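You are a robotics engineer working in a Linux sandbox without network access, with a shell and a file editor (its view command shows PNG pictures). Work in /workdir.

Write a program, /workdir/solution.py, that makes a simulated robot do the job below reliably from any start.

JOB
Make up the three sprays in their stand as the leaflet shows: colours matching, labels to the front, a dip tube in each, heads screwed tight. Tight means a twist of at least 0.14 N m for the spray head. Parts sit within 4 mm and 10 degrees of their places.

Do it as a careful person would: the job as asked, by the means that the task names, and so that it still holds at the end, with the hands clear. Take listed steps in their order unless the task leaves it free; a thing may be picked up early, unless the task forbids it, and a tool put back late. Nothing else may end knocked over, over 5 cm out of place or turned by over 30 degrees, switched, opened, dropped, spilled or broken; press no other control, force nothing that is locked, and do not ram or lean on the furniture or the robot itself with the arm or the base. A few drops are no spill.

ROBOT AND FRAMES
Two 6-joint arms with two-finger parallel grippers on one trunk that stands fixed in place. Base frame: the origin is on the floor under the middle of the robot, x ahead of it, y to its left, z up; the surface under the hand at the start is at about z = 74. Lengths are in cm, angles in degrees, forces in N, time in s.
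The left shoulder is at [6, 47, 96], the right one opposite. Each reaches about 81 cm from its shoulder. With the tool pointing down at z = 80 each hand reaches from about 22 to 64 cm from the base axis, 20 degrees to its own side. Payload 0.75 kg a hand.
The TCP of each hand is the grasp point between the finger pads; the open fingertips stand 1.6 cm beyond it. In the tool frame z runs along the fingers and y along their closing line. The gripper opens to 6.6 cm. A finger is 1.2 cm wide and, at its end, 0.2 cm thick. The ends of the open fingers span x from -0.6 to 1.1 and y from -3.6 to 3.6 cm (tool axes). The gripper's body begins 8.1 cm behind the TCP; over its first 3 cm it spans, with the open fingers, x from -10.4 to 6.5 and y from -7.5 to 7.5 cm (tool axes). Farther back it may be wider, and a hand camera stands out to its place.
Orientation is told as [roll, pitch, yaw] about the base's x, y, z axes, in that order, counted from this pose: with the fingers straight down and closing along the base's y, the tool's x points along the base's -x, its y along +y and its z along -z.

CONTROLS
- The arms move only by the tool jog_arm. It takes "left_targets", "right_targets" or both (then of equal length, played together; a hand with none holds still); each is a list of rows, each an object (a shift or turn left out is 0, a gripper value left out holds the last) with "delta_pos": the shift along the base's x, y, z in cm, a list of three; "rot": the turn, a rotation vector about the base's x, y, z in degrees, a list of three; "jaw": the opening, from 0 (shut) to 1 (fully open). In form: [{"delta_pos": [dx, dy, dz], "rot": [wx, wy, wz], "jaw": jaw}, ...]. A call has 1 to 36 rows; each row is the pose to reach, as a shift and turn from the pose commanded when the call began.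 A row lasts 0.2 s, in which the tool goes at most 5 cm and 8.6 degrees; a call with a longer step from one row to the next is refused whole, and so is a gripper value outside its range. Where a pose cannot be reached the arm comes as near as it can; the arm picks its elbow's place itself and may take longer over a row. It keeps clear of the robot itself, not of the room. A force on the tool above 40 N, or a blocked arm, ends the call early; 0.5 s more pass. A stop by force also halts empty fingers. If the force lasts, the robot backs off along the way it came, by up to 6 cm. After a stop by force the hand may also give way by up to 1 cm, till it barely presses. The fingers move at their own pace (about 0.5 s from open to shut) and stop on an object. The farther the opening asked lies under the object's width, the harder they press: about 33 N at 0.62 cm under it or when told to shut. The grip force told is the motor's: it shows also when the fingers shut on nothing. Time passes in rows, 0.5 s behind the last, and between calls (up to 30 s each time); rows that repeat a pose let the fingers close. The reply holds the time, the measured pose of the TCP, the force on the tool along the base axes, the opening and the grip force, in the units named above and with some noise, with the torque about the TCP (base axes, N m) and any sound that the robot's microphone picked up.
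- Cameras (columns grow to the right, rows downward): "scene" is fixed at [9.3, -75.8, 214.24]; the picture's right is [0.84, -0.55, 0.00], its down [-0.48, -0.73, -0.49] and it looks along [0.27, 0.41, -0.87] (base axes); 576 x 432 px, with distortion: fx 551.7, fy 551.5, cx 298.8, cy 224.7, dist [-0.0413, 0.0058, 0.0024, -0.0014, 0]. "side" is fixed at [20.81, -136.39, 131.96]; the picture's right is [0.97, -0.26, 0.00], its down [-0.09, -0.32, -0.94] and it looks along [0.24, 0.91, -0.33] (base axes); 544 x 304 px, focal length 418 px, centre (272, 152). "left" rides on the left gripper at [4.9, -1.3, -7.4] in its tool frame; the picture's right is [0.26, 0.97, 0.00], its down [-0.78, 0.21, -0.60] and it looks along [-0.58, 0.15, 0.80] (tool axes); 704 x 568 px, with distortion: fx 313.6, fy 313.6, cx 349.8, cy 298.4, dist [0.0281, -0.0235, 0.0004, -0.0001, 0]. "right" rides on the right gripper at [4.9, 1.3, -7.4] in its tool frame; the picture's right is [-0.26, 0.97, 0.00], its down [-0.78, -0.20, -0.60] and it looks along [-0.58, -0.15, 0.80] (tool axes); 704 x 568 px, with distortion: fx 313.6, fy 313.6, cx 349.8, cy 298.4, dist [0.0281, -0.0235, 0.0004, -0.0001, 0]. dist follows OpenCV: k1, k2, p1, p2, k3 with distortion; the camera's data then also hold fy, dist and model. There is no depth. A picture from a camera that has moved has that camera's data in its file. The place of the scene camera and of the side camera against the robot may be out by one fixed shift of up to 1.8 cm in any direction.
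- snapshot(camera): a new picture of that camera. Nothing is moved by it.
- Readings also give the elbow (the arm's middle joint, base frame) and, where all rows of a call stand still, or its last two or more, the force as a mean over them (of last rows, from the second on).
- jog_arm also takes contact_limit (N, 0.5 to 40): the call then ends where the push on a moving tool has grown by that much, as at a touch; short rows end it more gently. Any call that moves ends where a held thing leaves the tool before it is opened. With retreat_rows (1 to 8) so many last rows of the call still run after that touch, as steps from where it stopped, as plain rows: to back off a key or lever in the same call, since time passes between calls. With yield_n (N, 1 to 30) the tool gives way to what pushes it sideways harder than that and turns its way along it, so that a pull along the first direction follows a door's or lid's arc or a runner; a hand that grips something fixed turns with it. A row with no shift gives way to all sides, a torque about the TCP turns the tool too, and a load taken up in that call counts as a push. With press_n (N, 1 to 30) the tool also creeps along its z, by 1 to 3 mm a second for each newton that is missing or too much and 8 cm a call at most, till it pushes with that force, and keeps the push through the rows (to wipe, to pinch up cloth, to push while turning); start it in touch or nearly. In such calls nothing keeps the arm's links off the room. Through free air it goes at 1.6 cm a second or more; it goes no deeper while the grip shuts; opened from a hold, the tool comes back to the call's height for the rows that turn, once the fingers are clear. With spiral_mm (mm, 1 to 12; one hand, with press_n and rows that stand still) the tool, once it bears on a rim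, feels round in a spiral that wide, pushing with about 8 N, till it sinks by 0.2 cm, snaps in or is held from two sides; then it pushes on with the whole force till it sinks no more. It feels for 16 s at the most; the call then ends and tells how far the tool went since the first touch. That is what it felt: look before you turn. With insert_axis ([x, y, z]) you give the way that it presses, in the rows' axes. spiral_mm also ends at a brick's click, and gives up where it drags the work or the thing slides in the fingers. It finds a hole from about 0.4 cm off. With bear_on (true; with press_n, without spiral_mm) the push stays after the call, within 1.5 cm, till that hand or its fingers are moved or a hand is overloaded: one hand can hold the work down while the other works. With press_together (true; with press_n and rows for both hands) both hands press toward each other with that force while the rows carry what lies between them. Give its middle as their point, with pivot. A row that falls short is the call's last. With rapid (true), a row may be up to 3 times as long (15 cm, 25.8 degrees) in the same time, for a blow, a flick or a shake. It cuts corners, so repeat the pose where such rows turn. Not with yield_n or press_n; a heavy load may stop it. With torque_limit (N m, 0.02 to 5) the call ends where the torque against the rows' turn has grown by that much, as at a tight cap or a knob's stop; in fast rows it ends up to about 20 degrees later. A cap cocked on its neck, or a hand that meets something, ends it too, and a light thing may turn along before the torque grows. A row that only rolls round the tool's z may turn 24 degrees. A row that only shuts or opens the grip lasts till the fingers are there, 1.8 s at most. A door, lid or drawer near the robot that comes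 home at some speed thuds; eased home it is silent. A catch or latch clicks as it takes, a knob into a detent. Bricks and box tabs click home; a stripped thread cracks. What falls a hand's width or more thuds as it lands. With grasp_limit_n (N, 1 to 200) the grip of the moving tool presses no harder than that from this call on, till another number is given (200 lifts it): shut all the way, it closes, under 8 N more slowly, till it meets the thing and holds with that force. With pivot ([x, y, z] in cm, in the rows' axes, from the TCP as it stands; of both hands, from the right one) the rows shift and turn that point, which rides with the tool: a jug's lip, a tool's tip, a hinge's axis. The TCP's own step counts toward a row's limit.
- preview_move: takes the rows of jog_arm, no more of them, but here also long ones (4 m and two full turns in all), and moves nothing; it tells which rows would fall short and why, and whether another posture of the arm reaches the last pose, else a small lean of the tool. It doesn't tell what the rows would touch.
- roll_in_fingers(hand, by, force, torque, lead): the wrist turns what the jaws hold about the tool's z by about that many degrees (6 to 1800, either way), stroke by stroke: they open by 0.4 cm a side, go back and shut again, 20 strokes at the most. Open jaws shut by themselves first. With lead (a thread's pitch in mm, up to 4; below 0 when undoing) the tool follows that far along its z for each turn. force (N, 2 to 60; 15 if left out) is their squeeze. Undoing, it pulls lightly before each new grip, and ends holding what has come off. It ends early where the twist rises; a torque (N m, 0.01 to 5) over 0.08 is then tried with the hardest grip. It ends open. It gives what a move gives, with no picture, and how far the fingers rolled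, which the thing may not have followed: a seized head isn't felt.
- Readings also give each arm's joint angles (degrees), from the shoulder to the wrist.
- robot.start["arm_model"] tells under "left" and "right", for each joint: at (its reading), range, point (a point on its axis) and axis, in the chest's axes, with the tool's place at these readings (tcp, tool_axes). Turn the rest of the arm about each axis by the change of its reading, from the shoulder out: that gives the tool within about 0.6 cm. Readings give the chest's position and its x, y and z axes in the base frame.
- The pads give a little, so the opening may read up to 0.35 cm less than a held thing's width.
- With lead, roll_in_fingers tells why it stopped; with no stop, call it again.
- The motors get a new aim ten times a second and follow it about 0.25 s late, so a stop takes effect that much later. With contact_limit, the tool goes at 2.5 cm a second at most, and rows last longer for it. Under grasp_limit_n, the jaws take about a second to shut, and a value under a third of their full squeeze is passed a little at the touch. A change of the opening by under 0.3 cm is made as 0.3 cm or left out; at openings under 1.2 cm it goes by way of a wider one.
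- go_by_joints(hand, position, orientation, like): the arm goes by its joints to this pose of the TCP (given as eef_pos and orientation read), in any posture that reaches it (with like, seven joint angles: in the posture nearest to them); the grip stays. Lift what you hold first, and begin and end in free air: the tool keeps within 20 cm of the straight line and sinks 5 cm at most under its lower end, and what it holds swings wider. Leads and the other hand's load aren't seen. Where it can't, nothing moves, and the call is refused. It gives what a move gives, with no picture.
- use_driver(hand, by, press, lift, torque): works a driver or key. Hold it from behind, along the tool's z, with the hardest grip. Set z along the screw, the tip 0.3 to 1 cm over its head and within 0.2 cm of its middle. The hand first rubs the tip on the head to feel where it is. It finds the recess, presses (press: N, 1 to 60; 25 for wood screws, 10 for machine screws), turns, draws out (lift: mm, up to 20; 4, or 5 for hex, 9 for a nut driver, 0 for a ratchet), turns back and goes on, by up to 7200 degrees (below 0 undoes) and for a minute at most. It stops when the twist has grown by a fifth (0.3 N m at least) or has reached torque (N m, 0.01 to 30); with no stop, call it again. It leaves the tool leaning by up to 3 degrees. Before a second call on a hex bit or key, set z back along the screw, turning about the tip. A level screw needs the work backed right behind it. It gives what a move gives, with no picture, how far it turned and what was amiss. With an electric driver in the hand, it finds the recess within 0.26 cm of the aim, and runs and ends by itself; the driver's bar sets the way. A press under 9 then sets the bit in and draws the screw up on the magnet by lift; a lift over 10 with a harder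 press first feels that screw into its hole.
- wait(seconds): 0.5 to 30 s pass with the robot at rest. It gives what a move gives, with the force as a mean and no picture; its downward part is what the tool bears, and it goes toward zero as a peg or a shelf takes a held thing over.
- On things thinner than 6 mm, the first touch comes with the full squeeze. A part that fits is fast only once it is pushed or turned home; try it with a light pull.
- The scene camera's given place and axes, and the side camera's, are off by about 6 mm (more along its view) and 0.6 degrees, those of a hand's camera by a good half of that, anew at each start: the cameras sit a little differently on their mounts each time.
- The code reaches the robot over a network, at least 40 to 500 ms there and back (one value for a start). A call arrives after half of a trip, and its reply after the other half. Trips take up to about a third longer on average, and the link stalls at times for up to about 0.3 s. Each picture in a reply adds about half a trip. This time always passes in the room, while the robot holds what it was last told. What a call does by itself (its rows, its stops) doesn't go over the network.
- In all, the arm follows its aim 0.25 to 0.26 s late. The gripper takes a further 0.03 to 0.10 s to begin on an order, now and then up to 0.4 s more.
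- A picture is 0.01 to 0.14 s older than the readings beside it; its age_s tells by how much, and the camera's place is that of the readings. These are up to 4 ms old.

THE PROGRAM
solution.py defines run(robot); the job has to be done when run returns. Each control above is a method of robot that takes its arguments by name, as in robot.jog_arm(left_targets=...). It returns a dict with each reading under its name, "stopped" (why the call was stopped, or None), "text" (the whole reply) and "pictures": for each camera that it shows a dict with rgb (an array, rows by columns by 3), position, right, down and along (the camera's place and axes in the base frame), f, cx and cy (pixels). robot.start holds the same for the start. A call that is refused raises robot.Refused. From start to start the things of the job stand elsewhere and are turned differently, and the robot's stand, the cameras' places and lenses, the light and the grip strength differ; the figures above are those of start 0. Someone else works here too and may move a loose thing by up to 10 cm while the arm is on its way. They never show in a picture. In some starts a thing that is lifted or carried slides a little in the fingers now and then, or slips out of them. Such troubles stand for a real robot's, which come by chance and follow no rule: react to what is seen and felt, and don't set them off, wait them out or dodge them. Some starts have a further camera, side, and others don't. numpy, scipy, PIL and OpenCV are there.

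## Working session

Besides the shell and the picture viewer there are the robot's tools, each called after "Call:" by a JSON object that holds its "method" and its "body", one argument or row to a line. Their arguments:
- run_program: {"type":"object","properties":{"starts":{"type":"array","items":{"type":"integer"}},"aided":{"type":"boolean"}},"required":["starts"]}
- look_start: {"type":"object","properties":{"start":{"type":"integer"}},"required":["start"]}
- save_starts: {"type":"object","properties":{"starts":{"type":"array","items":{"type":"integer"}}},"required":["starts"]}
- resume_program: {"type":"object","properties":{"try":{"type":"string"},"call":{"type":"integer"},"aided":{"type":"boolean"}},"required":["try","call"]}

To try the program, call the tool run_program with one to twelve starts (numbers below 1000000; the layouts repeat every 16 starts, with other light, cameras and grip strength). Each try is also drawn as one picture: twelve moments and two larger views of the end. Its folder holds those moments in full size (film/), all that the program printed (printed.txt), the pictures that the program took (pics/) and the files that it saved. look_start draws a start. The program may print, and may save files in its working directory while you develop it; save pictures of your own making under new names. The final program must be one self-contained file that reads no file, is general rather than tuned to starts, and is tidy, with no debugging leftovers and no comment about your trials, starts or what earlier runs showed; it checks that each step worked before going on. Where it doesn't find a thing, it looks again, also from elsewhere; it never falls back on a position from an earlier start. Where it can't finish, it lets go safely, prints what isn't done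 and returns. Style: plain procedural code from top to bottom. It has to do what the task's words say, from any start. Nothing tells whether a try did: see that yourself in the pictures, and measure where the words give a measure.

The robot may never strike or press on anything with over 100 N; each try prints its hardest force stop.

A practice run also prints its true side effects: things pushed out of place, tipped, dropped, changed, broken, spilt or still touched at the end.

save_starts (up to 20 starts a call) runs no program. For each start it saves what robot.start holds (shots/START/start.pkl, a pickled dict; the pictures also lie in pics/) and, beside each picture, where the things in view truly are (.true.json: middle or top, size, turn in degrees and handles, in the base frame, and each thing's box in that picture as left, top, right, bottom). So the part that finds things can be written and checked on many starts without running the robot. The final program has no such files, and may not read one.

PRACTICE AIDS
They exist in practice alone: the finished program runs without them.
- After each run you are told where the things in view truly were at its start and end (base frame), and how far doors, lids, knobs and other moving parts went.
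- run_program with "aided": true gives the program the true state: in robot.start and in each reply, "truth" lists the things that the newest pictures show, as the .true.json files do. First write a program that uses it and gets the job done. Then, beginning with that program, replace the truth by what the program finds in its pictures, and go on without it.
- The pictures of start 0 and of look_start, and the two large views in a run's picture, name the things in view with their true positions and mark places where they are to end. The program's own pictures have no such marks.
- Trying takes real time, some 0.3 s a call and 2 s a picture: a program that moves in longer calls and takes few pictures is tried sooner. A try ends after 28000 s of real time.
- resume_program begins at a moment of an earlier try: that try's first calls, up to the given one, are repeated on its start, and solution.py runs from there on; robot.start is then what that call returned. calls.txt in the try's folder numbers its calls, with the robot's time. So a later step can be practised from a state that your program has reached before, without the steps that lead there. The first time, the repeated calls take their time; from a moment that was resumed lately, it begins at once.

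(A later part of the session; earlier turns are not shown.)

Call:
{"method": "run_program", "body": {
  "starts": [99,101,102,105,106,100,110,111,107,108,96,104],
  "aided": true
}}

```text
start 99: the program ran to its end; ended at 1309 s after 890 calls; force stops 0; side effects: none; picture: runs/022_start99/film.png
truly, at the start (base frame, cm): spray stand middle [50.1, -2.8, 76.1], turned -87.0 degrees; refill bottle middle [47.3, 18.3, 81.9], turned -62.0 degrees; dip tube middle [50.4, 35.7, 82.0], turned 100.0 degrees; refill bottle middle [29.3, 43.6, 75.9], turned 47.0 degrees; dip tube middle [51.8, 28.3, 82.0], turned 100.0 degrees; refill bottle middle [42.7, 26.8, 81.9], turned 15.0 degrees; dip tube middle [53.3, 21.2, 82.0], turned 100.0 degrees; spray head middle [52.6, -48.5, 79.7], turned 25.0 degrees; spray head middle [46.2, -34.7, 79.7], turned 25.0 degrees; spray head middle [51.2, -40.8, 79.7], turned 25.0 degrees; bottle and tube board middle [46.5, 27.5, 77.0], turned -80.0 degrees; spray head board middle [51.1, -40.8, 75.7], turned -65.0 degrees
truly, at the end (base frame, cm): spray stand middle [33.2, -10.4, 76.1], turned -93.0 degrees; refill bottle middle [33.7, 0.9, 82.3], turned -98.0 degrees; dip tube middle [33.8, 0.9, 83.4], turned -145.0 degrees; refill bottle middle [33.2, -10.3, 82.3], turned -98.0 degrees; dip tube middle [33.3, -10.2, 83.4], turned -37.0 degrees; refill bottle middle [32.7, -21.5, 82.3], turned -98.0 degrees; dip tube middle [32.7, -21.4, 83.4], turned -90.0 degrees; spray head middle [33.8, 1.7, 91.3], turned -95.0 degrees; spray head middle [33.3, -9.4, 91.3], turned -93.0 degrees; spray head middle [32.8, -20.6, 91.3], turned -96.0 degrees; spray head board middle [51.1, -40.8, 75.7], turned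 -65.0 degrees; bottle and tube board middle [46.5, 27.5, 77.0], turned -80.0 degrees
c298 t443 TROUBLE the blue bottle is not where it was
c402 t597 TROUBLE the blue bottle is not where it was
The three sprays are made up.
end t1309 cpu148 calls890 pics224

start 101: the program ran to its end; ended at 1183 s after 787 calls; force stops 0; side effects: none; picture: runs/022_start101/film.png
truly, at the start (base frame, cm): spray stand middle [48.7, -3.9, 76.1], turned -82.0 degrees; refill bottle middle [27.2, 19.2, 75.9], turned -90.0 degrees; dip tube middle [47.2, 33.9, 82.0], turned 100.0 degrees; refill bottle middle [40.4, 36.4, 81.9], turned 161.0 degrees; dip tube middle [48.6, 26.5, 82.0], turned 100.0 degrees; refill bottle middle [42.9, 24.2, 81.9], turned -176.0 degrees; dip tube middle [50.1, 19.4, 82.0], turned 100.0 degrees; spray head middle [50.0, -45.4, 79.7], turned -3.0 degrees; spray head middle [50.9, -30.2, 79.7], turned -3.0 degrees; spray head middle [52.4, -37.9, 79.7], turned -3.0 degrees; bottle and tube board middle [43.3, 25.6, 77.0], turned -80.0 degrees; spray head board middle [52.3, -37.9, 75.7], turned -93.0 degrees
truly, at the end (base frame, cm): spray stand middle [35.3, -10.5, 76.1], turned -88.0 degrees; refill bottle middle [34.9, 0.7, 82.3], turned -93.0 degrees; dip tube middle [34.9, 0.7, 83.4], turned 67.0 degrees; refill bottle middle [35.3, -10.5, 82.3], turned -93.0 degrees; dip tube middle [35.3, -10.5, 83.4], turned -163.0 degrees; refill bottle middle [35.8, -21.7, 82.3], turned -93.0 degrees; dip tube middle [35.8, -21.7, 83.4], turned -158.0 degrees; spray head middle [34.9, 1.6, 91.3], turned -89.0 degrees; spray head middle [35.3, -9.6, 91.3], turned -87.0 degrees; spray head middle [35.8, -20.8, 91.3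], turned -90.0 degrees; spray head board middle [52.2, -37.9, 75.7], turned -94.0 degrees; bottle and tube board middle [43.3, 25.6, 77.0], turned -80.0 degrees
c187 t302 TROUBLE the blue bottle is not where it was
The three sprays are made up.
end t1183 cpu136 calls787 pics202

start 102: the program ran to its end; ended at 1097 s after 728 calls; force stops 1, the hardest at 40 N; side effects: dip tube on the floor; dip tube on the floor; picture: runs/022_start102/film.png
truly, at the start (base frame, cm): spray stand middle [44.3, -8.1, 76.1], turned -94.0 degrees; refill bottle middle [38.9, 3.8, 76.3], turned 169.0 degrees; dip tube middle [47.1, 30.7, 82.0], turned 88.0 degrees; refill bottle middle [41.0, 30.8, 81.9], turned 31.0 degrees; dip tube middle [46.8, 23.2, 82.0], turned 88.0 degrees; refill bottle middle [37.6, 23.7, 81.9], turned 3.0 degrees; dip tube middle [46.7, 15.9, 82.0], turned 88.0 degrees; spray head middle [29.8, -53.7, 79.7], turned -21.0 degrees; spray head middle [35.2, -39.5, 79.7], turned -21.0 degrees; spray head middle [34.4, -47.3, 79.7], turned -21.0 degrees; bottle and tube board middle [41.4, 23.5, 77.0], turned -92.0 degrees; spray head board middle [34.3, -47.2, 75.7], turned -111.0 degrees
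truly, at the end (base frame, cm): spray stand middle [31.1, -11.1, 76.1], turned -97.0 degrees; refill bottle middle [32.5, 0.1, 82.3], turned -99.0 degrees; dip tube middle [22.8, 45.5, 0.8], turned 121.0 degrees; refill bottle middle [31.1, -11.1, 82.3], turned -98.0 degrees; dip tube middle [38.4, 120.5, 0.8], turned -19.0 degrees; refill bottle middle [29.8, -22.1, 82.3], turned -97.0 degrees; dip tube middle [30.8, 24.9, 75.1], turned -131.0 degrees; spray head middle [29.8, -53.7, 79.7], turned -21.0 degrees; spray head middle [35.2, -39.5, 79.7], turned -21.0 degrees; spray head middle [34.4, -47.3, 79.7], turned -21.0 degrees; spray head board middle [34.3, -47.2, 75.7], turned -111.0 degrees; bottle and tube board middle [41.4, 23.5, 77.0], turned -92.0 degrees
c41 t82 TROUBLE the right hand met something
c300 t462 TROUBLE the blue bottle is not where it was
c328 t510 TROUBLE the left hand was stopped on its way
c391 t590 TROUBLE the blue bottle is not where it was
c423 t640 TROUBLE the blue bottle is not where it was
c425 t647 TROUBLE the left hand was stopped on its way
c452 t680 TROUBLE the dip tube 1 is not to be seen
c499 t750 TROUBLE the blue bottle is not where it was
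c531 t802 TROUBLE the blue bottle is not where it was
c557 t840 TROUBLE no hand can bring the dip tube 3 to its place
c584 t879 TROUBLE no hand can bring the dip tube 3 to its place
c611 t921 TROUBLE no hand can bring the dip tube 3 to its place
c638 t961 TROUBLE no hand can bring the dip tube 3 to its place
c665 t1002 TROUBLE no hand can bring the dip tube 3 to its place
c692 t1042 TROUBLE no hand can bring the dip tube 3 to its place
c719 t1082 TROUBLE no hand can bring the dip tube 3 to its place
Not done: the blue bottle has no dip tube; the blue head is not screwed tight; the green bottle has no dip tube; the green head is not screwed tight; the pink bottle has no dip tube; the pink head is not screwed tight.
end t1097 cpu126 calls728 pics206

start 105: the program ran to its end; ended at 1352 s after 969 calls; force stops 1, the hardest at 40 N; side effects: none; picture: runs/022_start105/film.png
truly, at the start (base frame, cm): spray stand middle [43.2, -25.0, 76.1], turned 151.0 degrees; refill bottle middle [41.0, 1.8, 81.9], turned 25.0 degrees; dip tube middle [53.8, 16.3, 82.0], turned 85.0 degrees; refill bottle middle [44.8, 30.6, 75.9], turned -8.0 degrees; dip tube middle [53.1, 8.8, 82.0], turned 85.0 degrees; refill bottle middle [31.0, -0.9, 75.9], turned -88.0 degrees; dip tube middle [52.8, 1.6, 82.0], turned 85.0 degrees; spray head middle [37.7, -58.5, 79.7], turned 21.0 degrees; spray head middle [32.2, -44.3, 79.7], turned 21.0 degrees; spray head middle [36.8, -50.7, 79.7], turned 21.0 degrees; bottle and tube board middle [47.8, 9.4, 77.0], turned -95.0 degrees; spray head board middle [36.7, -50.7, 75.7], turned -69.0 degrees
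truly, at the end (base frame, cm): spray stand middle [37.4, -10.6, 76.1], turned 121.0 degrees; refill bottle middle [43.3, -20.3, 82.3], turned 118.0 degrees; dip tube middle [25.4, -56.0, 75.1], turned 139.0 degrees; refill bottle middle [37.4, -10.6, 82.3], turned 119.0 degrees; dip tube middle [43.3, -20.2, 83.4], turned 85.0 degrees; refill bottle middle [31.6, -1.0, 82.3], turned 124.0 degrees; dip tube middle [37.3, -10.5, 83.4], turned -2.0 degrees; spray head middle [37.7, -58.5, 79.7], turned 21.0 degrees; spray head middle [32.2, -44.3, 79.7], turned 21.0 degrees; spray head middle [36.8, -50.7, 79.7], turned 21.0 degrees; spray head board middle [36.7, -50.7, 75.7], turned -69.0 degrees
c54 t114 TROUBLE the blue bottle did not come up with the hand
c417 t617 TROUBLE the blue bottle is not where it was
c449 t660 TROUBLE the blue bottle is not where it was
c481 t704 TROUBLE the blue bottle is not where it was
c497 t729 TROUBLE the right hand was stopped on its way
c591 t849 TROUBLE the blue bottle is not where it was
c723 t1018 TROUBLE no hand can bring the dip tube 1 to its place
c750 t1053 TROUBLE no hand can bring the dip tube 1 to its place
c777 t1088 TROUBLE no hand can bring the dip tube 1 to its place
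c804 t1127 TROUBLE no hand can bring the dip tube 1 to its place
c831 t1166 TROUBLE no hand can bring the dip tube 1 to its place
c858 t1202 TROUBLE no hand can bring the dip tube 1 to its place
c885 t1238 TROUBLE no hand can bring the dip tube 1 to its place
c912 t1273 TROUBLE no hand can bring the dip tube 1 to its place
c939 t1309 TROUBLE no hand can bring the dip tube 1 to its place
c966 t1345 TROUBLE no hand can bring the dip tube 1 to its place
Not done: the blue head is not screwed tight; the green head is not screwed tight; the pink bottle has no dip tube; the pink head is not screwed tight.
end t1352 cpu214 calls969 pics269

start 106: the program ran to its end; ended at 1458 s after 813 calls; force stops 0; side effects: none; picture: runs/022_start106/film.png
truly, at the start (base frame, cm): spray stand middle [49.5, -0.4, 76.1], turned -84.0 degrees; refill bottle middle [28.8, 13.5, 75.9], turned -74.0 degrees; dip tube middle [48.2, 38.4, 82.0], turned 95.0 degrees; refill bottle middle [39.4, 41.5, 81.9], turned 119.0 degrees; dip tube middle [48.8, 31.0, 82.0], turned 95.0 degrees; refill bottle middle [44.2, 32.2, 81.9], turned 93.0 degrees; dip tube middle [49.6, 23.8, 82.0], turned 95.0 degrees; spray head middle [45.0, -43.1, 79.7], turned 26.0 degrees; spray head middle [38.4, -29.4, 79.7], turned 26.0 degrees; spray head middle [43.5, -35.4, 79.7], turned 26.0 degrees; bottle and tube board middle [43.4, 30.7, 77.0], turned -85.0 degrees; spray head board middle [43.4, -35.5, 75.7], turned -64.0 degrees
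truly, at the end (base frame, cm): spray stand middle [41.3, -7.8, 76.1], turned -49.0 degrees; refill bottle middle [33.9, 0.7, 82.3], turned -55.0 degrees; dip tube middle [34.0, 0.8, 83.4], turned -23.0 degrees; refill bottle middle [41.2, -7.7, 82.3], turned -55.0 degrees; dip tube middle [41.2, -7.8, 83.4], turned 8.0 degrees; refill bottle middle [48.6, -16.3, 82.3], turned -55.0 degrees; dip tube middle [48.6, -16.4, 83.4], turned -81.0 degrees; spray head middle [33.4, 1.4, 91.3], turned -51.0 degrees; spray head middle [40.7, -7.1, 91.3], turned -52.0 degrees; spray head middle [48.0, -15.6, 91.3], turned -51.0 degrees; spray head board middle [43.3, -35.5, 75.7], turned -64.0 degrees; bottle and tube board middle [43.4, 30.7, 77.0], turned -85.0 degrees
The three sprays are made up.
end t1458 cpu147 calls813 pics207

start 100: the program ran to its end; ended at 1381 s after 747 calls; force stops 1, the hardest at 40 N; side effects: dip tube on the floor; picture: runs/022_start100/film.png
truly, at the start (base frame, cm): spray stand middle [53.0, 9.2, 76.1], turned 11.0 degrees; refill bottle middle [47.7, 21.5, 81.9], turned 0.0 degrees; dip tube middle [53.9, 38.4, 82.0], turned 90.0 degrees; refill bottle middle [40.7, 40.7, 81.9], turned 88.0 degrees; dip tube middle [53.9, 30.9, 82.0], turned 90.0 degrees; refill bottle middle [47.6, 28.7, 81.9], turned 59.0 degrees; dip tube middle [54.2, 23.7, 82.0], turned 90.0 degrees; spray head middle [51.0, -39.7, 79.7], turned 26.0 degrees; spray head middle [44.4, -26.0, 79.7], turned 26.0 degrees; spray head middle [49.5, -32.0, 79.7], turned 26.0 degrees; bottle and tube board middle [48.5, 31.0, 77.0], turned -90.0 degrees
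truly, at the end (base frame, cm): spray stand middle [34.3, -5.4, 76.1], turned 90.0 degrees; refill bottle middle [34.3, -16.7, 82.3], turned 90.0 degrees; dip tube middle [53.9, 38.4, 82.0], turned 90.0 degrees; refill bottle middle [34.3, -5.5, 82.3], turned 88.0 degrees; dip tube middle [53.9, 30.9, 82.0], turned 90.0 degrees; refill bottle middle [34.4, 5.7, 82.3], turned 90.0 degrees; dip tube middle [-20.2, -32.0, 0.8], turned 108.0 degrees; spray head middle [51.0, -39.7, 79.7], turned 26.0 degrees; spray head middle [44.4, -26.0, 79.7], turned 26.0 degrees; spray head middle [49.5, -32.0, 79.7], turned 26.0 degrees; spray head board middle [49.3, -32.0, 75.7], turned -64.0 degrees; bottle and tube board middle [48.5, 31.0, 77.0], turned -90.0 degrees
c62 t158 TROUBLE the right hand met something
c352 t689 TROUBLE the blue bottle is not where it was
c384 t745 TROUBLE the blue bottle is not where it was
c416 t802 TROUBLE the blue bottle is not where it was
c448 t858 TROUBLE the blue bottle is not where it was
c473 t905 TROUBLE the right hand was stopped on its way
c501 t950 TROUBLE the dip tube 3 is not to be seen
c528 t997 TROUBLE the dip tube 3 is not to be seen
c555 t1042 TROUBLE the dip tube 3 is not to be seen
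c582 t1089 TROUBLE the dip tube 3 is not to be seen
c609 t1136 TROUBLE the dip tube 3 is not to be seen
c636 t1184 TROUBLE the dip tube 3 is not to be seen
c663 t1228 TROUBLE the dip tube 3 is not to be seen
c690 t1277 TROUBLE the dip tube 3 is not to be seen
c717 t1324 TROUBLE the dip tube 3 is not to be seen
c744 t1371 TROUBLE the dip tube 3 is not to be seen
Not done: the blue bottle has no dip tube; the blue head is not screwed tight; the green bottle has no dip tube; the green head is not screwed tight; the pink bottle has no dip tube; the pink head is not screwed tight.
end t1380 cpu164 calls747 pics210

start 110: the program ran to its end; ended at 1182 s after 821 calls; force stops 0; side effects: none; picture: runs/022_start110/film.png
truly, at the start (base frame, cm): spray stand middle [45.7, -2.3, 76.1], turned 14.0 degrees; refill bottle middle [35.3, 19.7, 81.9], turned -13.0 degrees; dip tube middle [42.7, 35.8, 82.0], turned 97.0 degrees; refill bottle middle [31.1, 38.4, 81.9], turned -157.0 degrees; dip tube middle [43.6, 28.3, 82.0], turned 97.0 degrees; refill bottle middle [33.1, 31.0, 81.9], turned 98.0 degrees; dip tube middle [44.7, 21.1, 82.0], turned 97.0 degrees; spray head middle [39.6, -39.1, 79.7], turned 18.0 degrees; spray head middle [34.9, -24.6, 79.7], turned 18.0 degrees; spray head middle [39.2, -31.2, 79.7], turned 18.0 degrees; bottle and tube board middle [38.2, 27.8, 77.0], turned -83.0 degrees; spray head board middle [39.0, -31.3, 75.7], turned -72.0 degrees
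truly, at the end (base frame, cm): spray stand middle [37.6, -11.3, 76.1], turned -25.0 degrees; refill bottle middle [27.5, -6.6, 82.3], turned -20.0 degrees; dip tube middle [42.7, 35.7, 82.0], turned 97.0 degrees; refill bottle middle [37.6, -11.2, 82.3], turned -27.0 degrees; dip tube middle [43.6, 28.3, 82.0], turned 97.0 degrees; refill bottle middle [47.8, -15.8, 82.3], turned -25.0 degrees; dip tube middle [54.5, -43.0, 74.8], turned 90.0 degrees; spray head middle [39.5, -39.4, 79.7], turned 17.0 degrees; spray head middle [35.0, -24.9, 79.7], turned 17.0 degrees; spray head middle [39.1, -31.5, 79.7], turned 17.0 degrees; spray head board middle [39.0, -31.6, 75.7], turned -73.0 degrees; bottle and tube board middle [38.2, 27.8, 77.0], turned -83.0 degrees
c333 t457 TROUBLE the pink bottle is not where it was
c365 t505 TROUBLE the pink bottle is not where it was
c397 t550 TROUBLE the pink bottle is not where it was
c429 t599 TROUBLE the pink bottle is not where it was
c461 t646 TROUBLE the pink bottle is not where it was
c493 t691 TROUBLE the pink bottle is not where it was
c525 t739 TROUBLE the pink bottle is not where it was
c557 t786 TROUBLE the pink bottle is not where it was
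c589 t832 TROUBLE the pink bottle is not where it was
c621 t879 TROUBLE the pink bottle is not where it was
c653 t926 TROUBLE the pink bottle is not where it was
c685 t976 TROUBLE the pink bottle is not where it was
c717 t1023 TROUBLE the pink bottle is not where it was
c749 t1069 TROUBLE the pink bottle is not where it was
c781 t1116 TROUBLE the pink bottle is not where it was
c813 t1165 TROUBLE the pink bottle is not where it was
Not done: the blue bottle has no dip tube; the blue head is not screwed tight; the green bottle has no dip tube; the green head is not screwed tight; the pink bottle has no dip tube; the pink head is not screwed tight.
end t1182 cpu146 calls821 pics240

start 111: the program ran to its end; ended at 1198 s after 878 calls; force stops 0; side effects: none; picture: runs/022_start111/film.png
truly, at the start (base frame, cm): spray stand middle [42.5, -7.4, 76.1], turned -97.0 degrees; refill bottle middle [33.2, 13.5, 81.9], turned -127.0 degrees; dip tube middle [47.3, 30.1, 82.0], turned 83.0 degrees; refill bottle middle [41.2, 33.0, 81.9], turned 173.0 degrees; dip tube middle [46.4, 22.7, 82.0], turned 83.0 degrees; refill bottle middle [39.3, 23.7, 81.9], turned -59.0 degrees; dip tube middle [45.8, 15.5, 82.0], turned 83.0 degrees; spray head middle [32.6, -51.6, 79.7], turned -9.0 degrees; spray head middle [35.0, -36.6, 79.7], turned -9.0 degrees; spray head middle [35.8, -44.4, 79.7], turned -9.0 degrees; bottle and tube board middle [41.1, 23.4, 77.0], turned -97.0 degrees; spray head board middle [35.6, -44.4, 75.7], turned -99.0 degrees; spray leaflet middle [62.2, -39.3, 87.3], turned -106.0 degrees
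truly, at the end (base frame, cm): spray stand middle [29.0, -9.9, 76.1], turned -101.0 degrees; refill bottle middle [31.1, 1.0, 82.3], turned -105.0 degrees; dip tube middle [29.0, -10.0, 83.4], turned -73.0 degrees; refill bottle middle [29.0, -10.0, 82.3], turned -102.0 degrees; dip tube middle [26.9, -21.0, 83.4], turned -14.0 degrees; refill bottle middle [26.9, -20.9, 82.3], turned -99.0 degrees; dip tube middle [27.5, -31.3, 75.1], turned 39.0 degrees; spray head middle [32.6, -51.6, 79.7], turned -9.0 degrees; spray head middle [35.0, -36.6, 79.7], turned -9.0 degrees; spray head middle [35.8, -44.4, 79.7], turned -9.0 degrees; spray head board middle [35.6, -44.4, 75.7], turned -99.0 degrees; spray leaflet middle [62.2, -39.3, 87.3], turned -106.0 degrees; bottle and tube board middle [41.1, 23.4, 77.0], turned -97.0 degrees
c264 t385 TROUBLE the pink bottle is not where it was
c296 t430 TROUBLE the pink bottle is not where it was
c328 t475 TROUBLE the pink bottle is not where it was
c360 t519 TROUBLE the pink bottle is not where it was
c392 t563 TROUBLE the pink bottle is not where it was
c414 t597 TROUBLE the right hand was stopped on its way
c632 t872 TROUBLE no hand can bring the dip tube 3 to its place
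c659 t909 TROUBLE no hand can bring the dip tube 3 to its place
c686 t945 TROUBLE no hand can bring the dip tube 3 to its place
c713 t983 TROUBLE no hand can bring the dip tube 3 to its place
c740 t1018 TROUBLE no hand can bring the dip tube 3 to its place
c767 t1052 TROUBLE no hand can bring the dip tube 3 to its place
c794 t1086 TROUBLE no hand can bring the dip tube 3 to its place
c821 t1121 TROUBLE no hand can bring the dip tube 3 to its place
c848 t1157 TROUBLE no hand can bring the dip tube 3 to its place
c875 t1192 TROUBLE no hand can bring the dip tube 3 to its place
Not done: the blue bottle has no dip tube; the blue head is not screwed tight; the green head is not screwed tight; the pink head is not screwed tight.
end t1198 cpu148 calls878 pics249

start 107: the program ran to its end; ended at 1206 s after 790 calls; force stops 0; side effects: dip tube on the floor; dip tube on the floor; picture: runs/022_start107/film.png
truly, at the start (base frame, cm): spray stand middle [45.7, -6.4, 76.1], turned 38.0 degrees; refill bottle middle [34.1, 15.3, 81.9], turned -40.0 degrees; dip tube middle [40.4, 30.5, 82.0], turned 93.0 degrees; refill bottle middle [29.0, 32.4, 81.9], turned 128.0 degrees; dip tube middle [40.8, 23.0, 82.0], turned 93.0 degrees; refill bottle middle [31.6, 22.7, 81.9], turned 8.0 degrees; dip tube middle [41.4, 15.8, 82.0], turned 93.0 degrees; spray head middle [39.0, -43.2, 79.7], turned -21.0 degrees; spray head middle [44.4, -29.0, 79.7], turned -21.0 degrees; spray head middle [43.5, -36.8, 79.7], turned -21.0 degrees; bottle and tube board middle [35.4, 22.9, 77.0], turned -87.0 degrees; spray head board middle [43.4, -36.8, 75.7], turned -111.0 degrees
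truly, at the end (base frame, cm): spray stand middle [29.8, -12.3, 76.1], turned 78.0 degrees; refill bottle middle [27.4, -23.2, 82.3], turned 76.0 degrees; dip tube middle [40.4, 30.5, 82.0], turned 93.0 degrees; refill bottle middle [29.8, -12.3, 82.3], turned 77.0 degrees; dip tube middle [-29.4, -85.5, 0.8], turned -135.0 degrees; refill bottle middle [32.2, -1.4, 82.3], turned 74.0 degrees; dip tube middle [-1.9, -52.5, 0.8], turned 89.0 degrees; spray head middle [39.0, -43.2, 79.7], turned -21.0 degrees; spray head middle [44.4, -29.0, 79.7], turned -21.0 degrees; spray head middle [43.5, -36.8, 79.7], turned -21.0 degrees; spray head board middle [43.4, -36.8, 75.7], turned -111.0 degrees; bottle and tube board middle [35.4, 22.9, 77.0], turned -87.0 degrees
c27 t39 TROUBLE the dip tube 3 is not to be seen
c54 t107 TROUBLE the dip tube 3 is not to be seen
c81 t148 TROUBLE the dip tube 3 is not to be seen
c412 t622 TROUBLE the blue bottle is not where it was
c444 t670 TROUBLE the blue bottle is not where it was
c446 t676 TROUBLE the right hand was stopped on its way
c473 t714 TROUBLE the dip tube 3 is not to be seen
c581 t872 TROUBLE the blue bottle is not where it was
c608 t913 TROUBLE the dip tube 3 is not to be seen
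c635 t954 TROUBLE the dip tube 3 is not to be seen
c662 t997 TROUBLE the dip tube 3 is not to be seen
c689 t1042 TROUBLE the dip tube 3 is not to be seen
c705 t1072 TROUBLE the right hand was stopped on its way
c733 t1111 TROUBLE the dip tube 2 is not to be seen
c760 t1152 TROUBLE the dip tube 2 is not to be seen
c787 t1196 TROUBLE the dip tube 2 is not to be seen
Not done: the blue bottle has no dip tube; the blue head is not screwed tight; the green bottle has no dip tube; the green head is not screwed tight; the pink bottle has no dip tube; the pink head is not screwed tight.
end t1206 cpu142 calls790 pics220

start 108: the program ran to its end; ended at 1863 s after 1180 calls; force stops 0; side effects: none; picture: runs/022_start108/film.png
truly, at the start (base frame, cm): spray stand middle [47.4, -6.4, 76.1], turned -94.0 degrees; refill bottle middle [47.0, 16.2, 81.9], turned -116.0 degrees; dip tube middle [53.5, 32.1, 82.0], turned 86.0 degrees; refill bottle middle [40.7, 33.4, 81.9], turned 2.0 degrees; dip tube middle [53.0, 24.6, 82.0], turned 86.0 degrees; refill bottle middle [43.9, 25.4, 81.9], turned 1.0 degrees; dip tube middle [52.8, 17.4, 82.0], turned 86.0 degrees; spray head middle [36.5, -46.1, 79.7], turned -8.0 degrees; spray head middle [38.5, -31.1, 79.7], turned -8.0 degrees; spray head middle [39.5, -38.9, 79.7], turned -8.0 degrees; bottle and tube board middle [47.7, 25.1, 77.0], turned -94.0 degrees; spray head board middle [39.3, -38.8, 75.7], turned -98.0 degrees
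truly, at the end (base frame, cm): spray stand middle [28.7, -9.5, 76.1], turned -95.0 degrees; refill bottle middle [29.6, 1.5, 82.3], turned -100.0 degrees; dip tube middle [29.6, 1.6, 83.4], turned -68.0 degrees; refill bottle middle [28.7, -9.5, 82.3], turned -101.0 degrees; dip tube middle [28.8, -9.5, 83.4], turned 148.0 degrees; refill bottle middle [27.8, -20.6, 82.3], turned -100.0 degrees; dip tube middle [27.8, -20.6, 83.4], turned -143.0 degrees; spray head middle [29.7, 2.4, 91.3], turned -96.0 degrees; spray head middle [28.8, -8.6, 91.3], turned -96.0 degrees; spray head middle [27.9, -19.8, 91.3], turned -95.0 degrees; spray head board middle [39.3, -38.9, 75.7], turned -98.0 degrees; bottle and tube board middle [47.7, 25.1, 77.0], turned -94.0 degrees
c227 t366 TROUBLE the blue bottle is not where it was
c259 t418 TROUBLE the blue bottle is not where it was
c291 t468 TROUBLE the blue bottle is not where it was
c323 t519 TROUBLE the blue bottle is not where it was
c355 t572 TROUBLE the blue bottle is not where it was
c387 t624 TROUBLE the blue bottle is not where it was
c419 t676 TROUBLE the blue bottle is not where it was
c451 t727 TROUBLE the blue bottle is not where it was
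c483 t778 TROUBLE the blue bottle is not where it was
c515 t830 TROUBLE the blue bottle is not where it was
c547 t882 TROUBLE the blue bottle is not where it was
c579 t934 TROUBLE the blue bottle is not where it was
c611 t985 TROUBLE the blue bottle is not where it was
c643 t1037 TROUBLE the blue bottle is not where it was
The three sprays are made up.
end t1862 cpu180 calls1180 pics319

start 96: the program ran to its end; ended at 993 s after 692 calls; force stops 0; side effects: none; picture: runs/022_start96/film.png
truly, at the start (base frame, cm): spray stand middle [45.6, -13.0, 76.1], turned -88.0 degrees; refill bottle middle [40.7, 10.7, 81.9], turned 176.0 degrees; dip tube middle [45.9, 26.6, 82.0], turned 92.0 degrees; refill bottle middle [39.0, 29.7, 81.9], turned -164.0 degrees; dip tube middle [46.2, 19.1, 82.0], turned 92.0 degrees; refill bottle middle [37.0, 18.9, 81.9], turned 7.0 degrees; dip tube middle [46.7, 11.9, 82.0], turned 92.0 degrees; spray head middle [33.7, -51.6, 79.7], turned -34.0 degrees; spray head middle [42.1, -39.0, 79.7], turned -34.0 degrees; spray head middle [39.6, -46.4, 79.7], turned -34.0 degrees; bottle and tube board middle [40.8, 19.1, 77.0], turned -88.0 degrees
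truly, at the end (base frame, cm): spray stand middle [38.2, -12.1, 76.1], turned -62.0 degrees; refill bottle middle [32.8, -2.1, 82.3], turned -67.0 degrees; dip tube middle [33.0, -2.1, 83.4], turned -57.0 degrees; refill bottle middle [38.1, -12.0, 82.3], turned -68.0 degrees; dip tube middle [38.2, -12.1, 83.4], turned -105.0 degrees; refill bottle middle [43.4, -21.9, 82.3], turned -68.0 degrees; dip tube middle [43.5, -21.8, 83.4], turned -142.0 degrees; spray head middle [32.4, -1.4, 91.3], turned -63.0 degrees; spray head middle [37.7, -11.3, 91.3], turned -63.0 degrees; spray head middle [43.1, -21.1, 91.3], turned -66.0 degrees; spray head board middle [39.4, -46.3, 75.7], turned -124.0 degrees; bottle and tube board middle [40.8, 19.1, 77.0], turned -88.0 degrees
The three sprays are made up.
end t993 cpu125 calls692 pics178

start 104: the program ran to its end; ended at 1275 s after 856 calls; force stops 0; side effects: none; picture: runs/022_start104/film.png
truly, at the start (base frame, cm): spray stand middle [51.4, -4.4, 76.1], turned -82.0 degrees; refill bottle middle [45.4, 18.7, 81.9], turned 12.0 degrees; dip tube middle [51.4, 33.4, 82.0], turned 96.0 degrees; refill bottle middle [38.5, 34.8, 81.9], turned -2.0 degrees; dip tube middle [52.2, 25.9, 82.0], turned 96.0 degrees; refill bottle middle [46.5, 31.5, 81.9], turned -68.0 degrees; dip tube middle [53.3, 18.8, 82.0], turned 96.0 degrees; spray head middle [41.9, -43.6, 79.7], turned -16.0 degrees; spray head middle [46.1, -29.0, 79.7], turned -16.0 degrees; spray head middle [45.9, -36.9, 79.7], turned -16.0 degrees; bottle and tube board middle [46.8, 25.5, 77.0], turned -84.0 degrees; spray head board middle [45.8, -36.9, 75.7], turned -106.0 degrees
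truly, at the end (base frame, cm): spray stand middle [40.9, -8.3, 76.1], turned -47.0 degrees; refill bottle middle [33.3, -0.1, 82.3], turned -53.0 degrees; dip tube middle [33.2, 0.0, 83.4], turned -44.0 degrees; refill bottle middle [40.8, -8.2, 82.3], turned -53.0 degrees; dip tube middle [40.9, -8.2, 83.4], turned -2.0 degrees; refill bottle middle [48.5, -16.5, 82.3], turned -53.0 degrees; dip tube middle [48.4, -16.4, 83.4], turned -119.0 degrees; spray head middle [32.7, 0.6, 91.3], turned -47.0 degrees; spray head middle [40.2, -7.6, 91.3], turned -44.0 degrees; spray head middle [47.8, -15.9, 91.3], turned -43.0 degrees; spray head board middle [45.7, -36.9, 75.7], turned -106.0 degrees; bottle and tube board middle [46.9, 25.5, 77.0], turned -84.0 degrees
c710 t1039 TROUBLE the blue head did not go into its seat
The three sprays are made up.
end t1275 cpu147 calls856 pics221
```

```bash
cd /workdir && cat src/p6_look.py src/p4_vision.py
```

```text
# ---------------------------------------------------------------- looking

FIT_FLOOR = np.diag([0.2, 0.2, 0.2, 0.03, 0.03, 0.05]) ** 2


def in_socket(name):
    return nodes[name]["kind"] == "tube" and not nodes[name]["parent"] and lean(world(name)[:3, 2]) < 10


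def track(view, name, reach=36):
    """Fit a thing or a hand in a view and correct the model by it. Returns the fit, or None if it is out of sight."""
    parts = finger_shape(finger_gap(name)) if name in HANDS else nodes[name]["parts"][:-2 if in_socket(name) else None]
    sense = relative_sensitivity(name, view["camera"])
    prior = sense @ state["cov"] @ sense.T + FIT_FLOOR
    result = fit(view, parts, inv(world(view["camera"])) @ world(name), prior, screens(view, [name]), reach)
    if result:
        result["sound"] = result["share"] > 0.55 and result["surprise"] < 6
        if result["sound"]:
            correct(sense, prior, result["step"], result["cov"])
            if nodes[name].get("kind") in ("stand", "bottle"):
                nodes[name]["front"] += front_vote(view, name)
    return result


def unsettle(name, frame, doubt):
    """Allow for a thing to have moved, by a doubt that is given in the axes of frame."""
    spread = adjoint(inv(world(name)) @ frame) * doubt
    state["cov"][nodes[name]["slot"], nodes[name]["slot"]] += spread @ spread.T


def middle(name):
    return apply(world(name), nodes[name]["skin"][0].mean(0))


def loosen(name, angle, distance):
    """Allow for a thing to have turned and slid in the ways that its place lets it."""
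    parent = nodes[name]["parent"]
    if parent in HANDS:
        unsettle(name, world(parent), (angle / 3, angle, angle / 2, distance, distance / 2, distance))
    elif parent:
        add_doubt(name, (0.3, 0.3, angle * (1.5 if nodes[name]["kind"] == "head" else 0.3), 0.05, 0.05, 0.05))
    else:
        unsettle(name, shift(*middle(name)), (angle / 30, angle / 30, angle, distance, distance, 0.01))


def slips(name):
    """Poses that a thing may have got to unnoticed: the stand slides along itself, a bottle turns, a held thing swings."""
    node = nodes[name]
    moves = {"stand": [shift(x) for x in (2, -2, 4, -4)], "bottle": [turn(2, 25), turn(2, -25)]}.get(node["kind"], [])
    swings = (8, -8, 16, -16, 26, -26, 40, -40) if node["parent"] in HANDS else ()
    return [node["pose"] @ move for move in [EYE] + moves] + [shift(z=1) @ turn(1, angle) @ shift(z=-1) @ node["pose"] for angle in swings]


def is_whole(result):
    return bool(result and result["sound"] and result["weakest"] > 0.15)


def follow_up(view, name):
    """Track a thing; if it is held or its outline is not all there, see whether it fits much better a little farther off."""
    before, poses = remember(), slips(name)
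    first = best = track(view, name)
    if not first or is_whole(first) and name != held(view["hand"]):
        return first
    after, bar = remember(), max(1.15 * first["good"] - first["missed"], 0) + 15
    for pose in poses:
        recall(before)
        nodes[name]["pose"] = pose
        loosen(name, 8, 0.5 if nodes[name]["parent"] else 1)
        result = track(view, name)
        if is_whole(result) and result["good"] > 1.1 * first["good"] + 10 and result["good"] - result["missed"] > bar:
            best, after, bar = result, remember(), result["good"] - result["missed"]
    recall(after)
    return best


def colours_at(view, name, points):
    """The colours at points of a thing, in its own axes; NaN where they are out of sight."""
    points = apply(world(name), points)
    pixels, shown = locate(view, points)
    points = apply(inv(world(view["camera"])), points)
    for piece, pose, polygon in screens(view, [name]):
        shown &= (depth_inside(polygon, pixels) < -3) | (entry_depth(piece, pose, points / points[:, 2:]) > points[:, 2])
    return np.where(shown[:, None], sample(view["image"], pixels), np.nan)


def front_vote(view, name):
    """Above 0 if the view shows that the front of a bottle or of the stand faces -y, below 0 if it faces +y."""
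    eye = apply(inv(world(name)), world(view["camera"])[:3, 3]) - (0, 0, 4)
    side, weight = np.sign(eye[1]), ramp(abs(eye[1]) / norm(eye), 0.25, 0.5) * ramp(norm(eye), 90, 40)
    if name == "stand":
        colours = colours_at(view, name, box(np.add.outer((-PITCH, 0, PITCH), (-1.5, 0, 1.5)).ravel(), [2.55 * side], [2.65]))
        votes = np.max([likeness(colour, colours) for colour in COLOURS], 0) - 0.4
    else:
        # The front label has a dark band where the back one is white, and is white where the back one has its bar code.
        shades = colours_at(view, name, box(np.linspace(-1.2, 1.2, 9), [1.87 * side], (4.3, 4.7, 7.9, 8.3))).min(1).reshape(9, 2, 2).mean(2)
        votes = np.clip(np.log((shades[:, 0] + 10) / (shades[:, 1] + 10)) - 0.15, -0.6, 0.6)
    return -side * weight * np.nansum(votes) / 4


def flip(name):
    """Take a thing to stand the other way round."""
    mix = np.eye(len(state["cov"]))
    mix[nodes[name]["slot"], nodes[name]["slot"]] = adjoint(turn(2, 180))
    state["cov"] = mix @ state["cov"] @ mix.T
    nodes[name].update(pose=nodes[name]["pose"] @ turn(2, 180), front=-nodes[name]["front"])


def photograph(hand):
    take_reading(state["robot"].wait(seconds=0.5))
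    view = make_view(hand, state["robot"].snapshot(camera=hand)["pictures"][hand])
    if finger_gap(hand) > 6 and nodes[hand].get("sightings", 0) < 3:
        result = track(view, hand)
        nodes[hand]["sightings"] = nodes[hand].get("sightings", 0) + bool(result and result["sound"])
    return view


def look(hand):
    """Take a picture with a hand's camera and correct the model by all that it shows. Returns the fits."""
    view = photograph(hand)
    return {name: follow_up(view, name) for kind in KINDS for name in things(kind)}


def seen(fits, name):
    return bool(fits[name] and fits[name]["sound"])


def missed(fits, name):
    return bool(fits[name] and not fits[name]["sound"] and fits[name]["missed"] > 15)


def viewpoints(hand, point, bearings, slopes, ignore, axis):
    """Tool poses from which the hand's camera has a clear sight of a point, at best along an axis, and the cost of each."""
    bearing, slope, roll = np.repeat(box(bearings, slopes, range(0, 360, 30)), 3, 0).T
    distance = np.resize((21, 28, 36), len(roll))
    cameras = shift(*point) @ turn(2, bearing) @ turn(1, 90 + slope) @ turn(2, roll)
    cameras[:, :3, 3] -= cameras[:, :3, 2] * distance[:, None]
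    tools = cameras @ turn(0, -15) @ inv(nodes[hand + " camera"]["pose"])
    postures = posture(hand, tools)
    good = leeway(postures) > 4
    if held(hand) or not good.any():
        return tools, np.full(len(tools), np.inf)
    tools, postures, cameras = tools[good], postures[good], cameras[good]
    free = clearance(hand, postures, hand_balls(OPEN))
    sight = room(point + (cameras[:, None, :3, 3] - point) * np.linspace(0.15, 1, 12)[:, None], 0, [*ignore, TABLE])
    costs = 3 * ramp(free, 6, 2) + 6 * ramp(sight, 2.5, 0) + distance[good] / 5 + norm((postures - joints(hand)) * JOINT_SWEEP, axis=1) / 50
    # Rolled on its side, the camera has its own fingers before upright things.
    costs += 2 * cameras[:, 2, 0] ** 2 - 4 * abs(cameras[:, :3, 2] @ axis) + variety(len(costs))
    return tools, np.where(free > 2, costs, np.inf)


def go_and_see(hands, point, bearings, slopes, ignore, axis=(0, 0, 0)):
    """Take the hand that suits best to a viewpoint. Returns that hand, or None if there is no viewpoint."""
    options = []
    for hand in hands:
        tools, costs = viewpoints(hand, point, bearings, slopes, ignore, axis)
        options += [(costs[k], hand, tools[k]) for k in np.argsort(costs)[:3] if np.isfinite(costs[k])]
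    for _, hand, tool in sorted(options, key=lambda option: option[0]):
        postures = route(hand, posture(hand, tool))
        if postures and not jog(hand, postures, gap=OPEN):
            return hand
    return None


# ---------------------------------------------------------------- fitting shapes to pictures

TABLE_COLOUR = np.array([207.0, 200.0, 175.0])
EDGE_DOUBT = 1.8


def make_view(hand, picture):
    """A picture without distortion, its colours balanced on the table top."""
    lens = np.array([[picture["f"], 0, picture["cx"]], [0, picture.get("fy", picture["f"]), picture["cy"]], [0, 0, 1]])
    rgb = picture["rgb"]
    maps = cv2.initUndistortRectifyMap(lens, np.array(picture.get("dist", [0.0] * 5)), None, lens, rgb.shape[1::-1], cv2.CV_32FC1)
    rgb = cv2.remap(rgb, *maps, cv2.INTER_CUBIC, borderMode=cv2.BORDER_REPLICATE)
    view = {"hand": hand, "camera": hand + " camera", "lens": lens, "reading": state["reading"], "image": rgb}
    pixels, seen = locate(view, box(np.arange(24, 60, 1.5), np.arange(-50, 42, 1.5), [TABLE]))
    colours = sample(cv2.blur(rgb, (3, 3)), pixels[seen]) + 1.0
    colours = colours[colours[:, 1] > 90]
    tints, node = np.log(colours / colours[:, 1:2] / TABLE_COLOUR * 200), nodes[view["camera"]]
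    if "tints" not in node:
        node["tints"] = tints[colours[:, 1] >= np.median(colours[:, 1])]
    beige = norm(tints - np.median(node["tints"], 0), axis=1) < 0.05
    node["tints"] = np.vstack([node["tints"], tints[beige & (colours.max(1) < 245)]])[-5000:]
    level = np.percentile(colours[beige, 1], 65) if beige.sum() > 15 else 200
    image = rgb * np.float32(200 / level / np.exp(np.median(node["tints"], 0)))
    view["image"] = cv2.GaussianBlur(np.where(rgb > 250, image.max(-1, keepdims=True), image), (0, 0), 0.7)
    return view


def project(view, points):
    return points[:, :2] / points[:, 2:] * np.diag(view["lens"])[:2] + view["lens"][:2, 2]


def in_picture(view, pixels, border=5):
    return ((pixels > border) & (pixels < np.array(view["image"].shape[1::-1]) - 1 - border)).all(1)


def locate(view, points):
    """The pixels of points of the base frame, and which of them lie in the picture."""
    points = apply(inv(world(view["camera"])), points)
    pixels = project(view, np.c_[points[:, :2], np.maximum(points[:, 2], 1)])
    return pixels, (points[:, 2] > 1) & in_picture(view, pixels)


def sample(image, pixels):
    return np.stack([ndimage.map_coordinates(image[..., k], [pixels[..., 1], pixels[..., 0]], order=1, mode="nearest")
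                     for k in range(3)], -1)


def likeness(paint, colours):
    """How much each colour looks like the paint, from 0 to 1."""
    red, green, blue = np.moveaxis(colours, -1, 0) / (colours.max(-1) + 12)
    cool = blue - red
    if paint == "green":
        return ramp(green - np.maximum(red, 1.03 * blue), 0.06, 0.2)
    if paint == "blue":
        return ramp(cool + 0.1 * ramp(colours[..., 2], 130, 170), 0.33, 0.5) * ramp(blue - green, 0.03, 0.12)
    if paint == "pink":
        return ramp(red - green, 0.12, 0.25) * ramp(blue - green, -0.02, 0.05)
    if paint == "grey":
        return ramp(cool, -0.07, 0.02) * ramp(cool, 0.5, 0.35) * ramp(abs(2 * green - red - blue), 0.3, 0.18) * ramp(colours[..., 0], 190, 160)
    if paint == "table":
        return ramp(cool, -0.06, -0.1) * ramp(cool, -0.27, -0.22) * ramp(abs(green - red + 0.03), 0.08, 0.05) * ramp(colours[..., 1], 70, 100)
    if paint == "table or wood":
        return ramp(cool, -0.06, -0.1) * ramp(green - blue, 0, 0.05) * ramp(red - green, -0.05, 0) * ramp(colours[..., 0], 60, 90)
    if paint == "white":
        return ramp(cool, -0.13, -0.08) * ramp(cool, 0.13, 0.07) * ramp(abs(green - red), 0.12, 0.07) * ramp(colours[..., 1], 70, 110)
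    return ramp(colours.max(-1), 105, 75) * ramp(np.ptp(colours, axis=-1), 30, 15)


def strength(paint, colours):
    """For rows of colours across an edge, a measure that falls where the paint ends."""
    if paint == "white":
        shades = colours.max(-1) + 12
        tints = 400 * np.ptp(colours, axis=-1) / ndimage.maximum_filter1d(shades, 9)
        whitest = np.where(tints < 40, shades, 12).max(1, keepdims=True)
        return -tints - 80 * ramp(shades, 122, 62) - 50 * ramp(shades / whitest, 0.88, 0.66)
    return colours @ {"green": (-0.5, 1, -0.5), "blue": (-1, 0, 1), "pink": (0.5, -1, 0.5), "grey": (-1, 0, 0), "black": (0, -1, 0)}[paint]


def silhouette(view, piece, pose):
    """The corners of a part's outline in the picture: their numbers and their pixels."""
    points = apply(pose, piece["points"])
    ahead = np.flatnonzero(points[:, 2] > 0.8)
    if len(ahead) < 3:
        return None
    pixels = project(view, points[ahead])
    order = cv2.convexHull(pixels.astype(np.float32), returnPoints=False)[:, 0]
    return (ahead[order], pixels[order]) if len(order) > 2 else None


def depth_inside(polygon, pixels):
    sides = np.roll(polygon, -1, 0) - polygon
    normals = np.c_[sides[:, 1], -sides[:, 0]] / (norm(sides, axis=1)[:, None] + 1e-9)
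    return -(pixels @ normals.T - (normals * polygon).sum(1)).max(1)


def entry_depth(piece, pose, rays):
    normals = piece["planes"][:, :3] @ pose[:3, :3].T
    slopes = rays @ normals.T
    return np.where(slopes < -1e-9, (normals @ pose[:3, 3] - piece["planes"][:, 3]) / np.minimum(slopes, -1e-9), -np.inf).max(1)


def screens(view, without=()):
    """Every part that may hide something in this view, with its pose in the camera and its silhouette."""
    to_camera = inv(world(view["camera"]))
    shapes = [(nodes[name]["parts"], name) for name in things() if name not in without]
    shapes += [(finger_shape(finger_gap(hand)), hand) for hand in HANDS if hand not in without]
    placed = [(piece, to_camera @ world(name)) for parts, name in shapes for piece in parts]
    placed += [(PALM, to_camera @ world(OTHER[view["hand"]])), (DECK, to_camera)]
    return [(piece, pose, shape[1]) for piece, pose in placed if (shape := silhouette(view, piece, pose))]


def outline(view, parts, pose, others, margin=3.0):
    """Points along the visible outline of a shape: part, point, pixel and outward normal of each."""
    shapes = [silhouette(view, piece, pose) for piece in parts]
    rows = [np.zeros((0, 8))]
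    for k, (piece, shape) in enumerate(zip(parts, shapes)):
        if shape and piece["paint"]:
            corners, pixels = piece["points"][shape[0]], shape[1]
            sides = np.roll(pixels, -1, 0) - pixels
            lengths = norm(sides, axis=1) + 1e-9
            ends = np.cumsum(lengths)
            along = np.arange(piece["spacing"] / 2, min(ends[-1], 20000), piece["spacing"])
            first = np.searchsorted(ends, along)
            second = (first + 1) % len(pixels)
            share = (1 - (ends[first] - along) / lengths[first])[:, None]
            depths = apply(pose, corners)[:, 2:]
            deep_share = share * depths[first] / (share * depths[first] + (1 - share) * depths[second])
            rows.append(np.c_[np.full(len(along), k), corners[first] + deep_share * (corners[second] - corners[first]),
                              pixels[first] + share * sides[first], (sides[:, ::-1] * (1, -1) / lengths[:, None])[first]])
    rows = np.vstack(rows)
    rows = rows[in_picture(view, rows[:, 4:6])]
    owner, points, pixels, normals = rows[:, 0].astype(int), rows[:, 1:4], rows[:, 4:6], rows[:, 6:]
    paints = np.array([str(piece["paint"]) for piece in parts])[owner]
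    in_camera = apply(pose, points)
    # A bottle's wall doesn't show its paint where the label is, nor where it is seen at a grazing angle.
    on_label = (abs(points - (0, 0, 6)) < (2.5, 9, 2.9)).all(1)
    grazed = (points[:, 2] < 8.5) & (abs(in_camera @ pose[:3, 2]) > 0.97 * norm(in_camera, axis=1))
    shown = ~(np.array([piece["labelled"] for piece in parts])[owner] & (on_label | grazed))
    covers = [(piece, pose, shape[1], k, 1.5, 0) for k, (piece, shape) in enumerate(zip(parts, shapes)) if shape]
    for piece, place, polygon, k, step, slack in covers + [(*other, -1, 0, margin) for other in others]:
        near = shown & (owner != k) & ((pixels > polygon.min(0) - 20) & (pixels < polygon.max(0) + 20)).all(1)
        if near.any():
            near[near] = depth_inside(polygon, (pixels + step * normals)[near]) > -slack
            behind = entry_depth(piece, place, in_camera[near] / in_camera[near, 2:]) > in_camera[near, 2] - 0.05
            shown[near] = behind & (paints[near] != piece["paint"])
    in_camera = in_camera[shown]
    pull = np.c_[normals[shown], -(normals[shown] * in_camera[:, :2]).sum(1) / in_camera[:, 2]]
    pull = (pull * view["lens"][0, 0] / in_camera[:, 2:]) @ pose[:3, :3]
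    return {"part": owner[shown], "paint": paints[shown], "pixel": pixels[shown], "normal": normals[shown],
            "slope": np.c_[np.cross(points[shown], pull) * np.pi / 180, pull]}


def find_edges(view, marks, reach):
    """For each outline point, how far along its normal the paint ends, and how clearly."""
    steps = np.arange(-reach - 4, reach + 5.0)
    colours = sample(view["image"], marks["pixel"][:, None] + steps[:, None] * marks["normal"][:, None])
    offsets, weights = np.zeros((2, len(colours)))
    inner = np.arange(4, len(steps) - 4)
    for paint in set(marks["paint"]):
        chosen = marks["paint"] == paint
        like, level = likeness(paint, colours[chosen]), strength(paint, colours[chosen])
        if paint == "white":
            like = np.interp(level, (-85, -58, -28), (0, 0.4, 1.8))
        change = sum(like[:, inner - k] - like[:, inner + k] for k in (2, 3, 4)) / 3
        before, fall, after = (level[:, inner + k - 1] - level[:, inner + k + 1] for k in (-1, 0, 1))
        score = ramp(change, 0.2, 0.6) * ramp(fall, 3, 20) * (fall >= np.maximum(before, after))
        best = np.arange(len(score)), (score * (1 - 0.4 * (steps[inner] / reach) ** 2) * (1 + 0.002 * fall)).argmax(1)
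        fine = 0.5 * (after - before)[best] / np.maximum((2 * fall - before - after)[best], 1e-6)
        offsets[chosen], weights[chosen] = steps[inner][best[1]] + np.clip(fine, -1, 1), score[best]
    return offsets, weights


def fit(view, parts, expected, prior, others, reach=36):
    """Fit a shape's outline to the picture; expected is its pose in the camera, prior the covariance of that.

    A seventh unknown takes up how far blur moves all edges outward, which would otherwise pass for nearness.
    Of the outline, "share" was found; "weakest" is that share for the direction of movement in which it is least."""
    pose = expected
    slopes = outline(view, parts, pose, others)["slope"]
    if len(slopes) < 12:
        return None
    reach = min(reach, 5 + 2.5 * np.sqrt(np.percentile(((slopes @ prior) * slopes).sum(1), 92)))
    stiffness = block_diag(inv(prior), EDGE_DOUBT ** -2)
    for reach in [r for r in (36, 26, 18, 13, 9, 6) if r <= reach + 2] + [4, 3, 3]:
        marks = outline(view, parts, pose, others, 3 + reach / 3)
        offsets, weights = find_edges(view, marks, reach)
        slopes, step, scale = np.c_[marks["slope"], np.ones(len(offsets))], np.zeros(7), max(0.8, reach / 3)
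        pull = stiffness[:, :6] @ difference(expected, pose)
        for width, power in ((2, 1), (1, 1), (1, 2), (1, 2), (1, 2)):
            trust = weights / (1 + ((offsets - slopes @ step) / (scale * width)) ** 2) ** power / (2 * scale) ** 2
            information = slopes.T @ (slopes * trust[:, None]) + stiffness
            step = np.linalg.solve(information, slopes.T @ (trust * offsets) - pull)
        pose = pose @ nudge(step[:6])
    hits = (weights > 0.2) & (abs(offsets - slopes @ step) < 1.5)
    misses = ~hits * np.array([0.5 if piece["faint"] else 1 for piece in parts])[marks["part"]]
    found, whole = (slopes.T @ (slopes * counted[:, None]) / 4 + stiffness for counted in (hits, hits + misses))
    step = difference(expected, pose)
    return {"step": step, "cov": inv(information)[:6, :6], "surprise": math.sqrt(step @ stiffness[:6, :6] @ step), "good": hits.sum(),
            "missed": misses.sum(), "share": hits.sum() / max((hits + misses).sum(), 1), "weakest": eigvalsh(found, whole)[0],
            "count": len(hits), "marks": marks, "hits": hits}  # DEV
```

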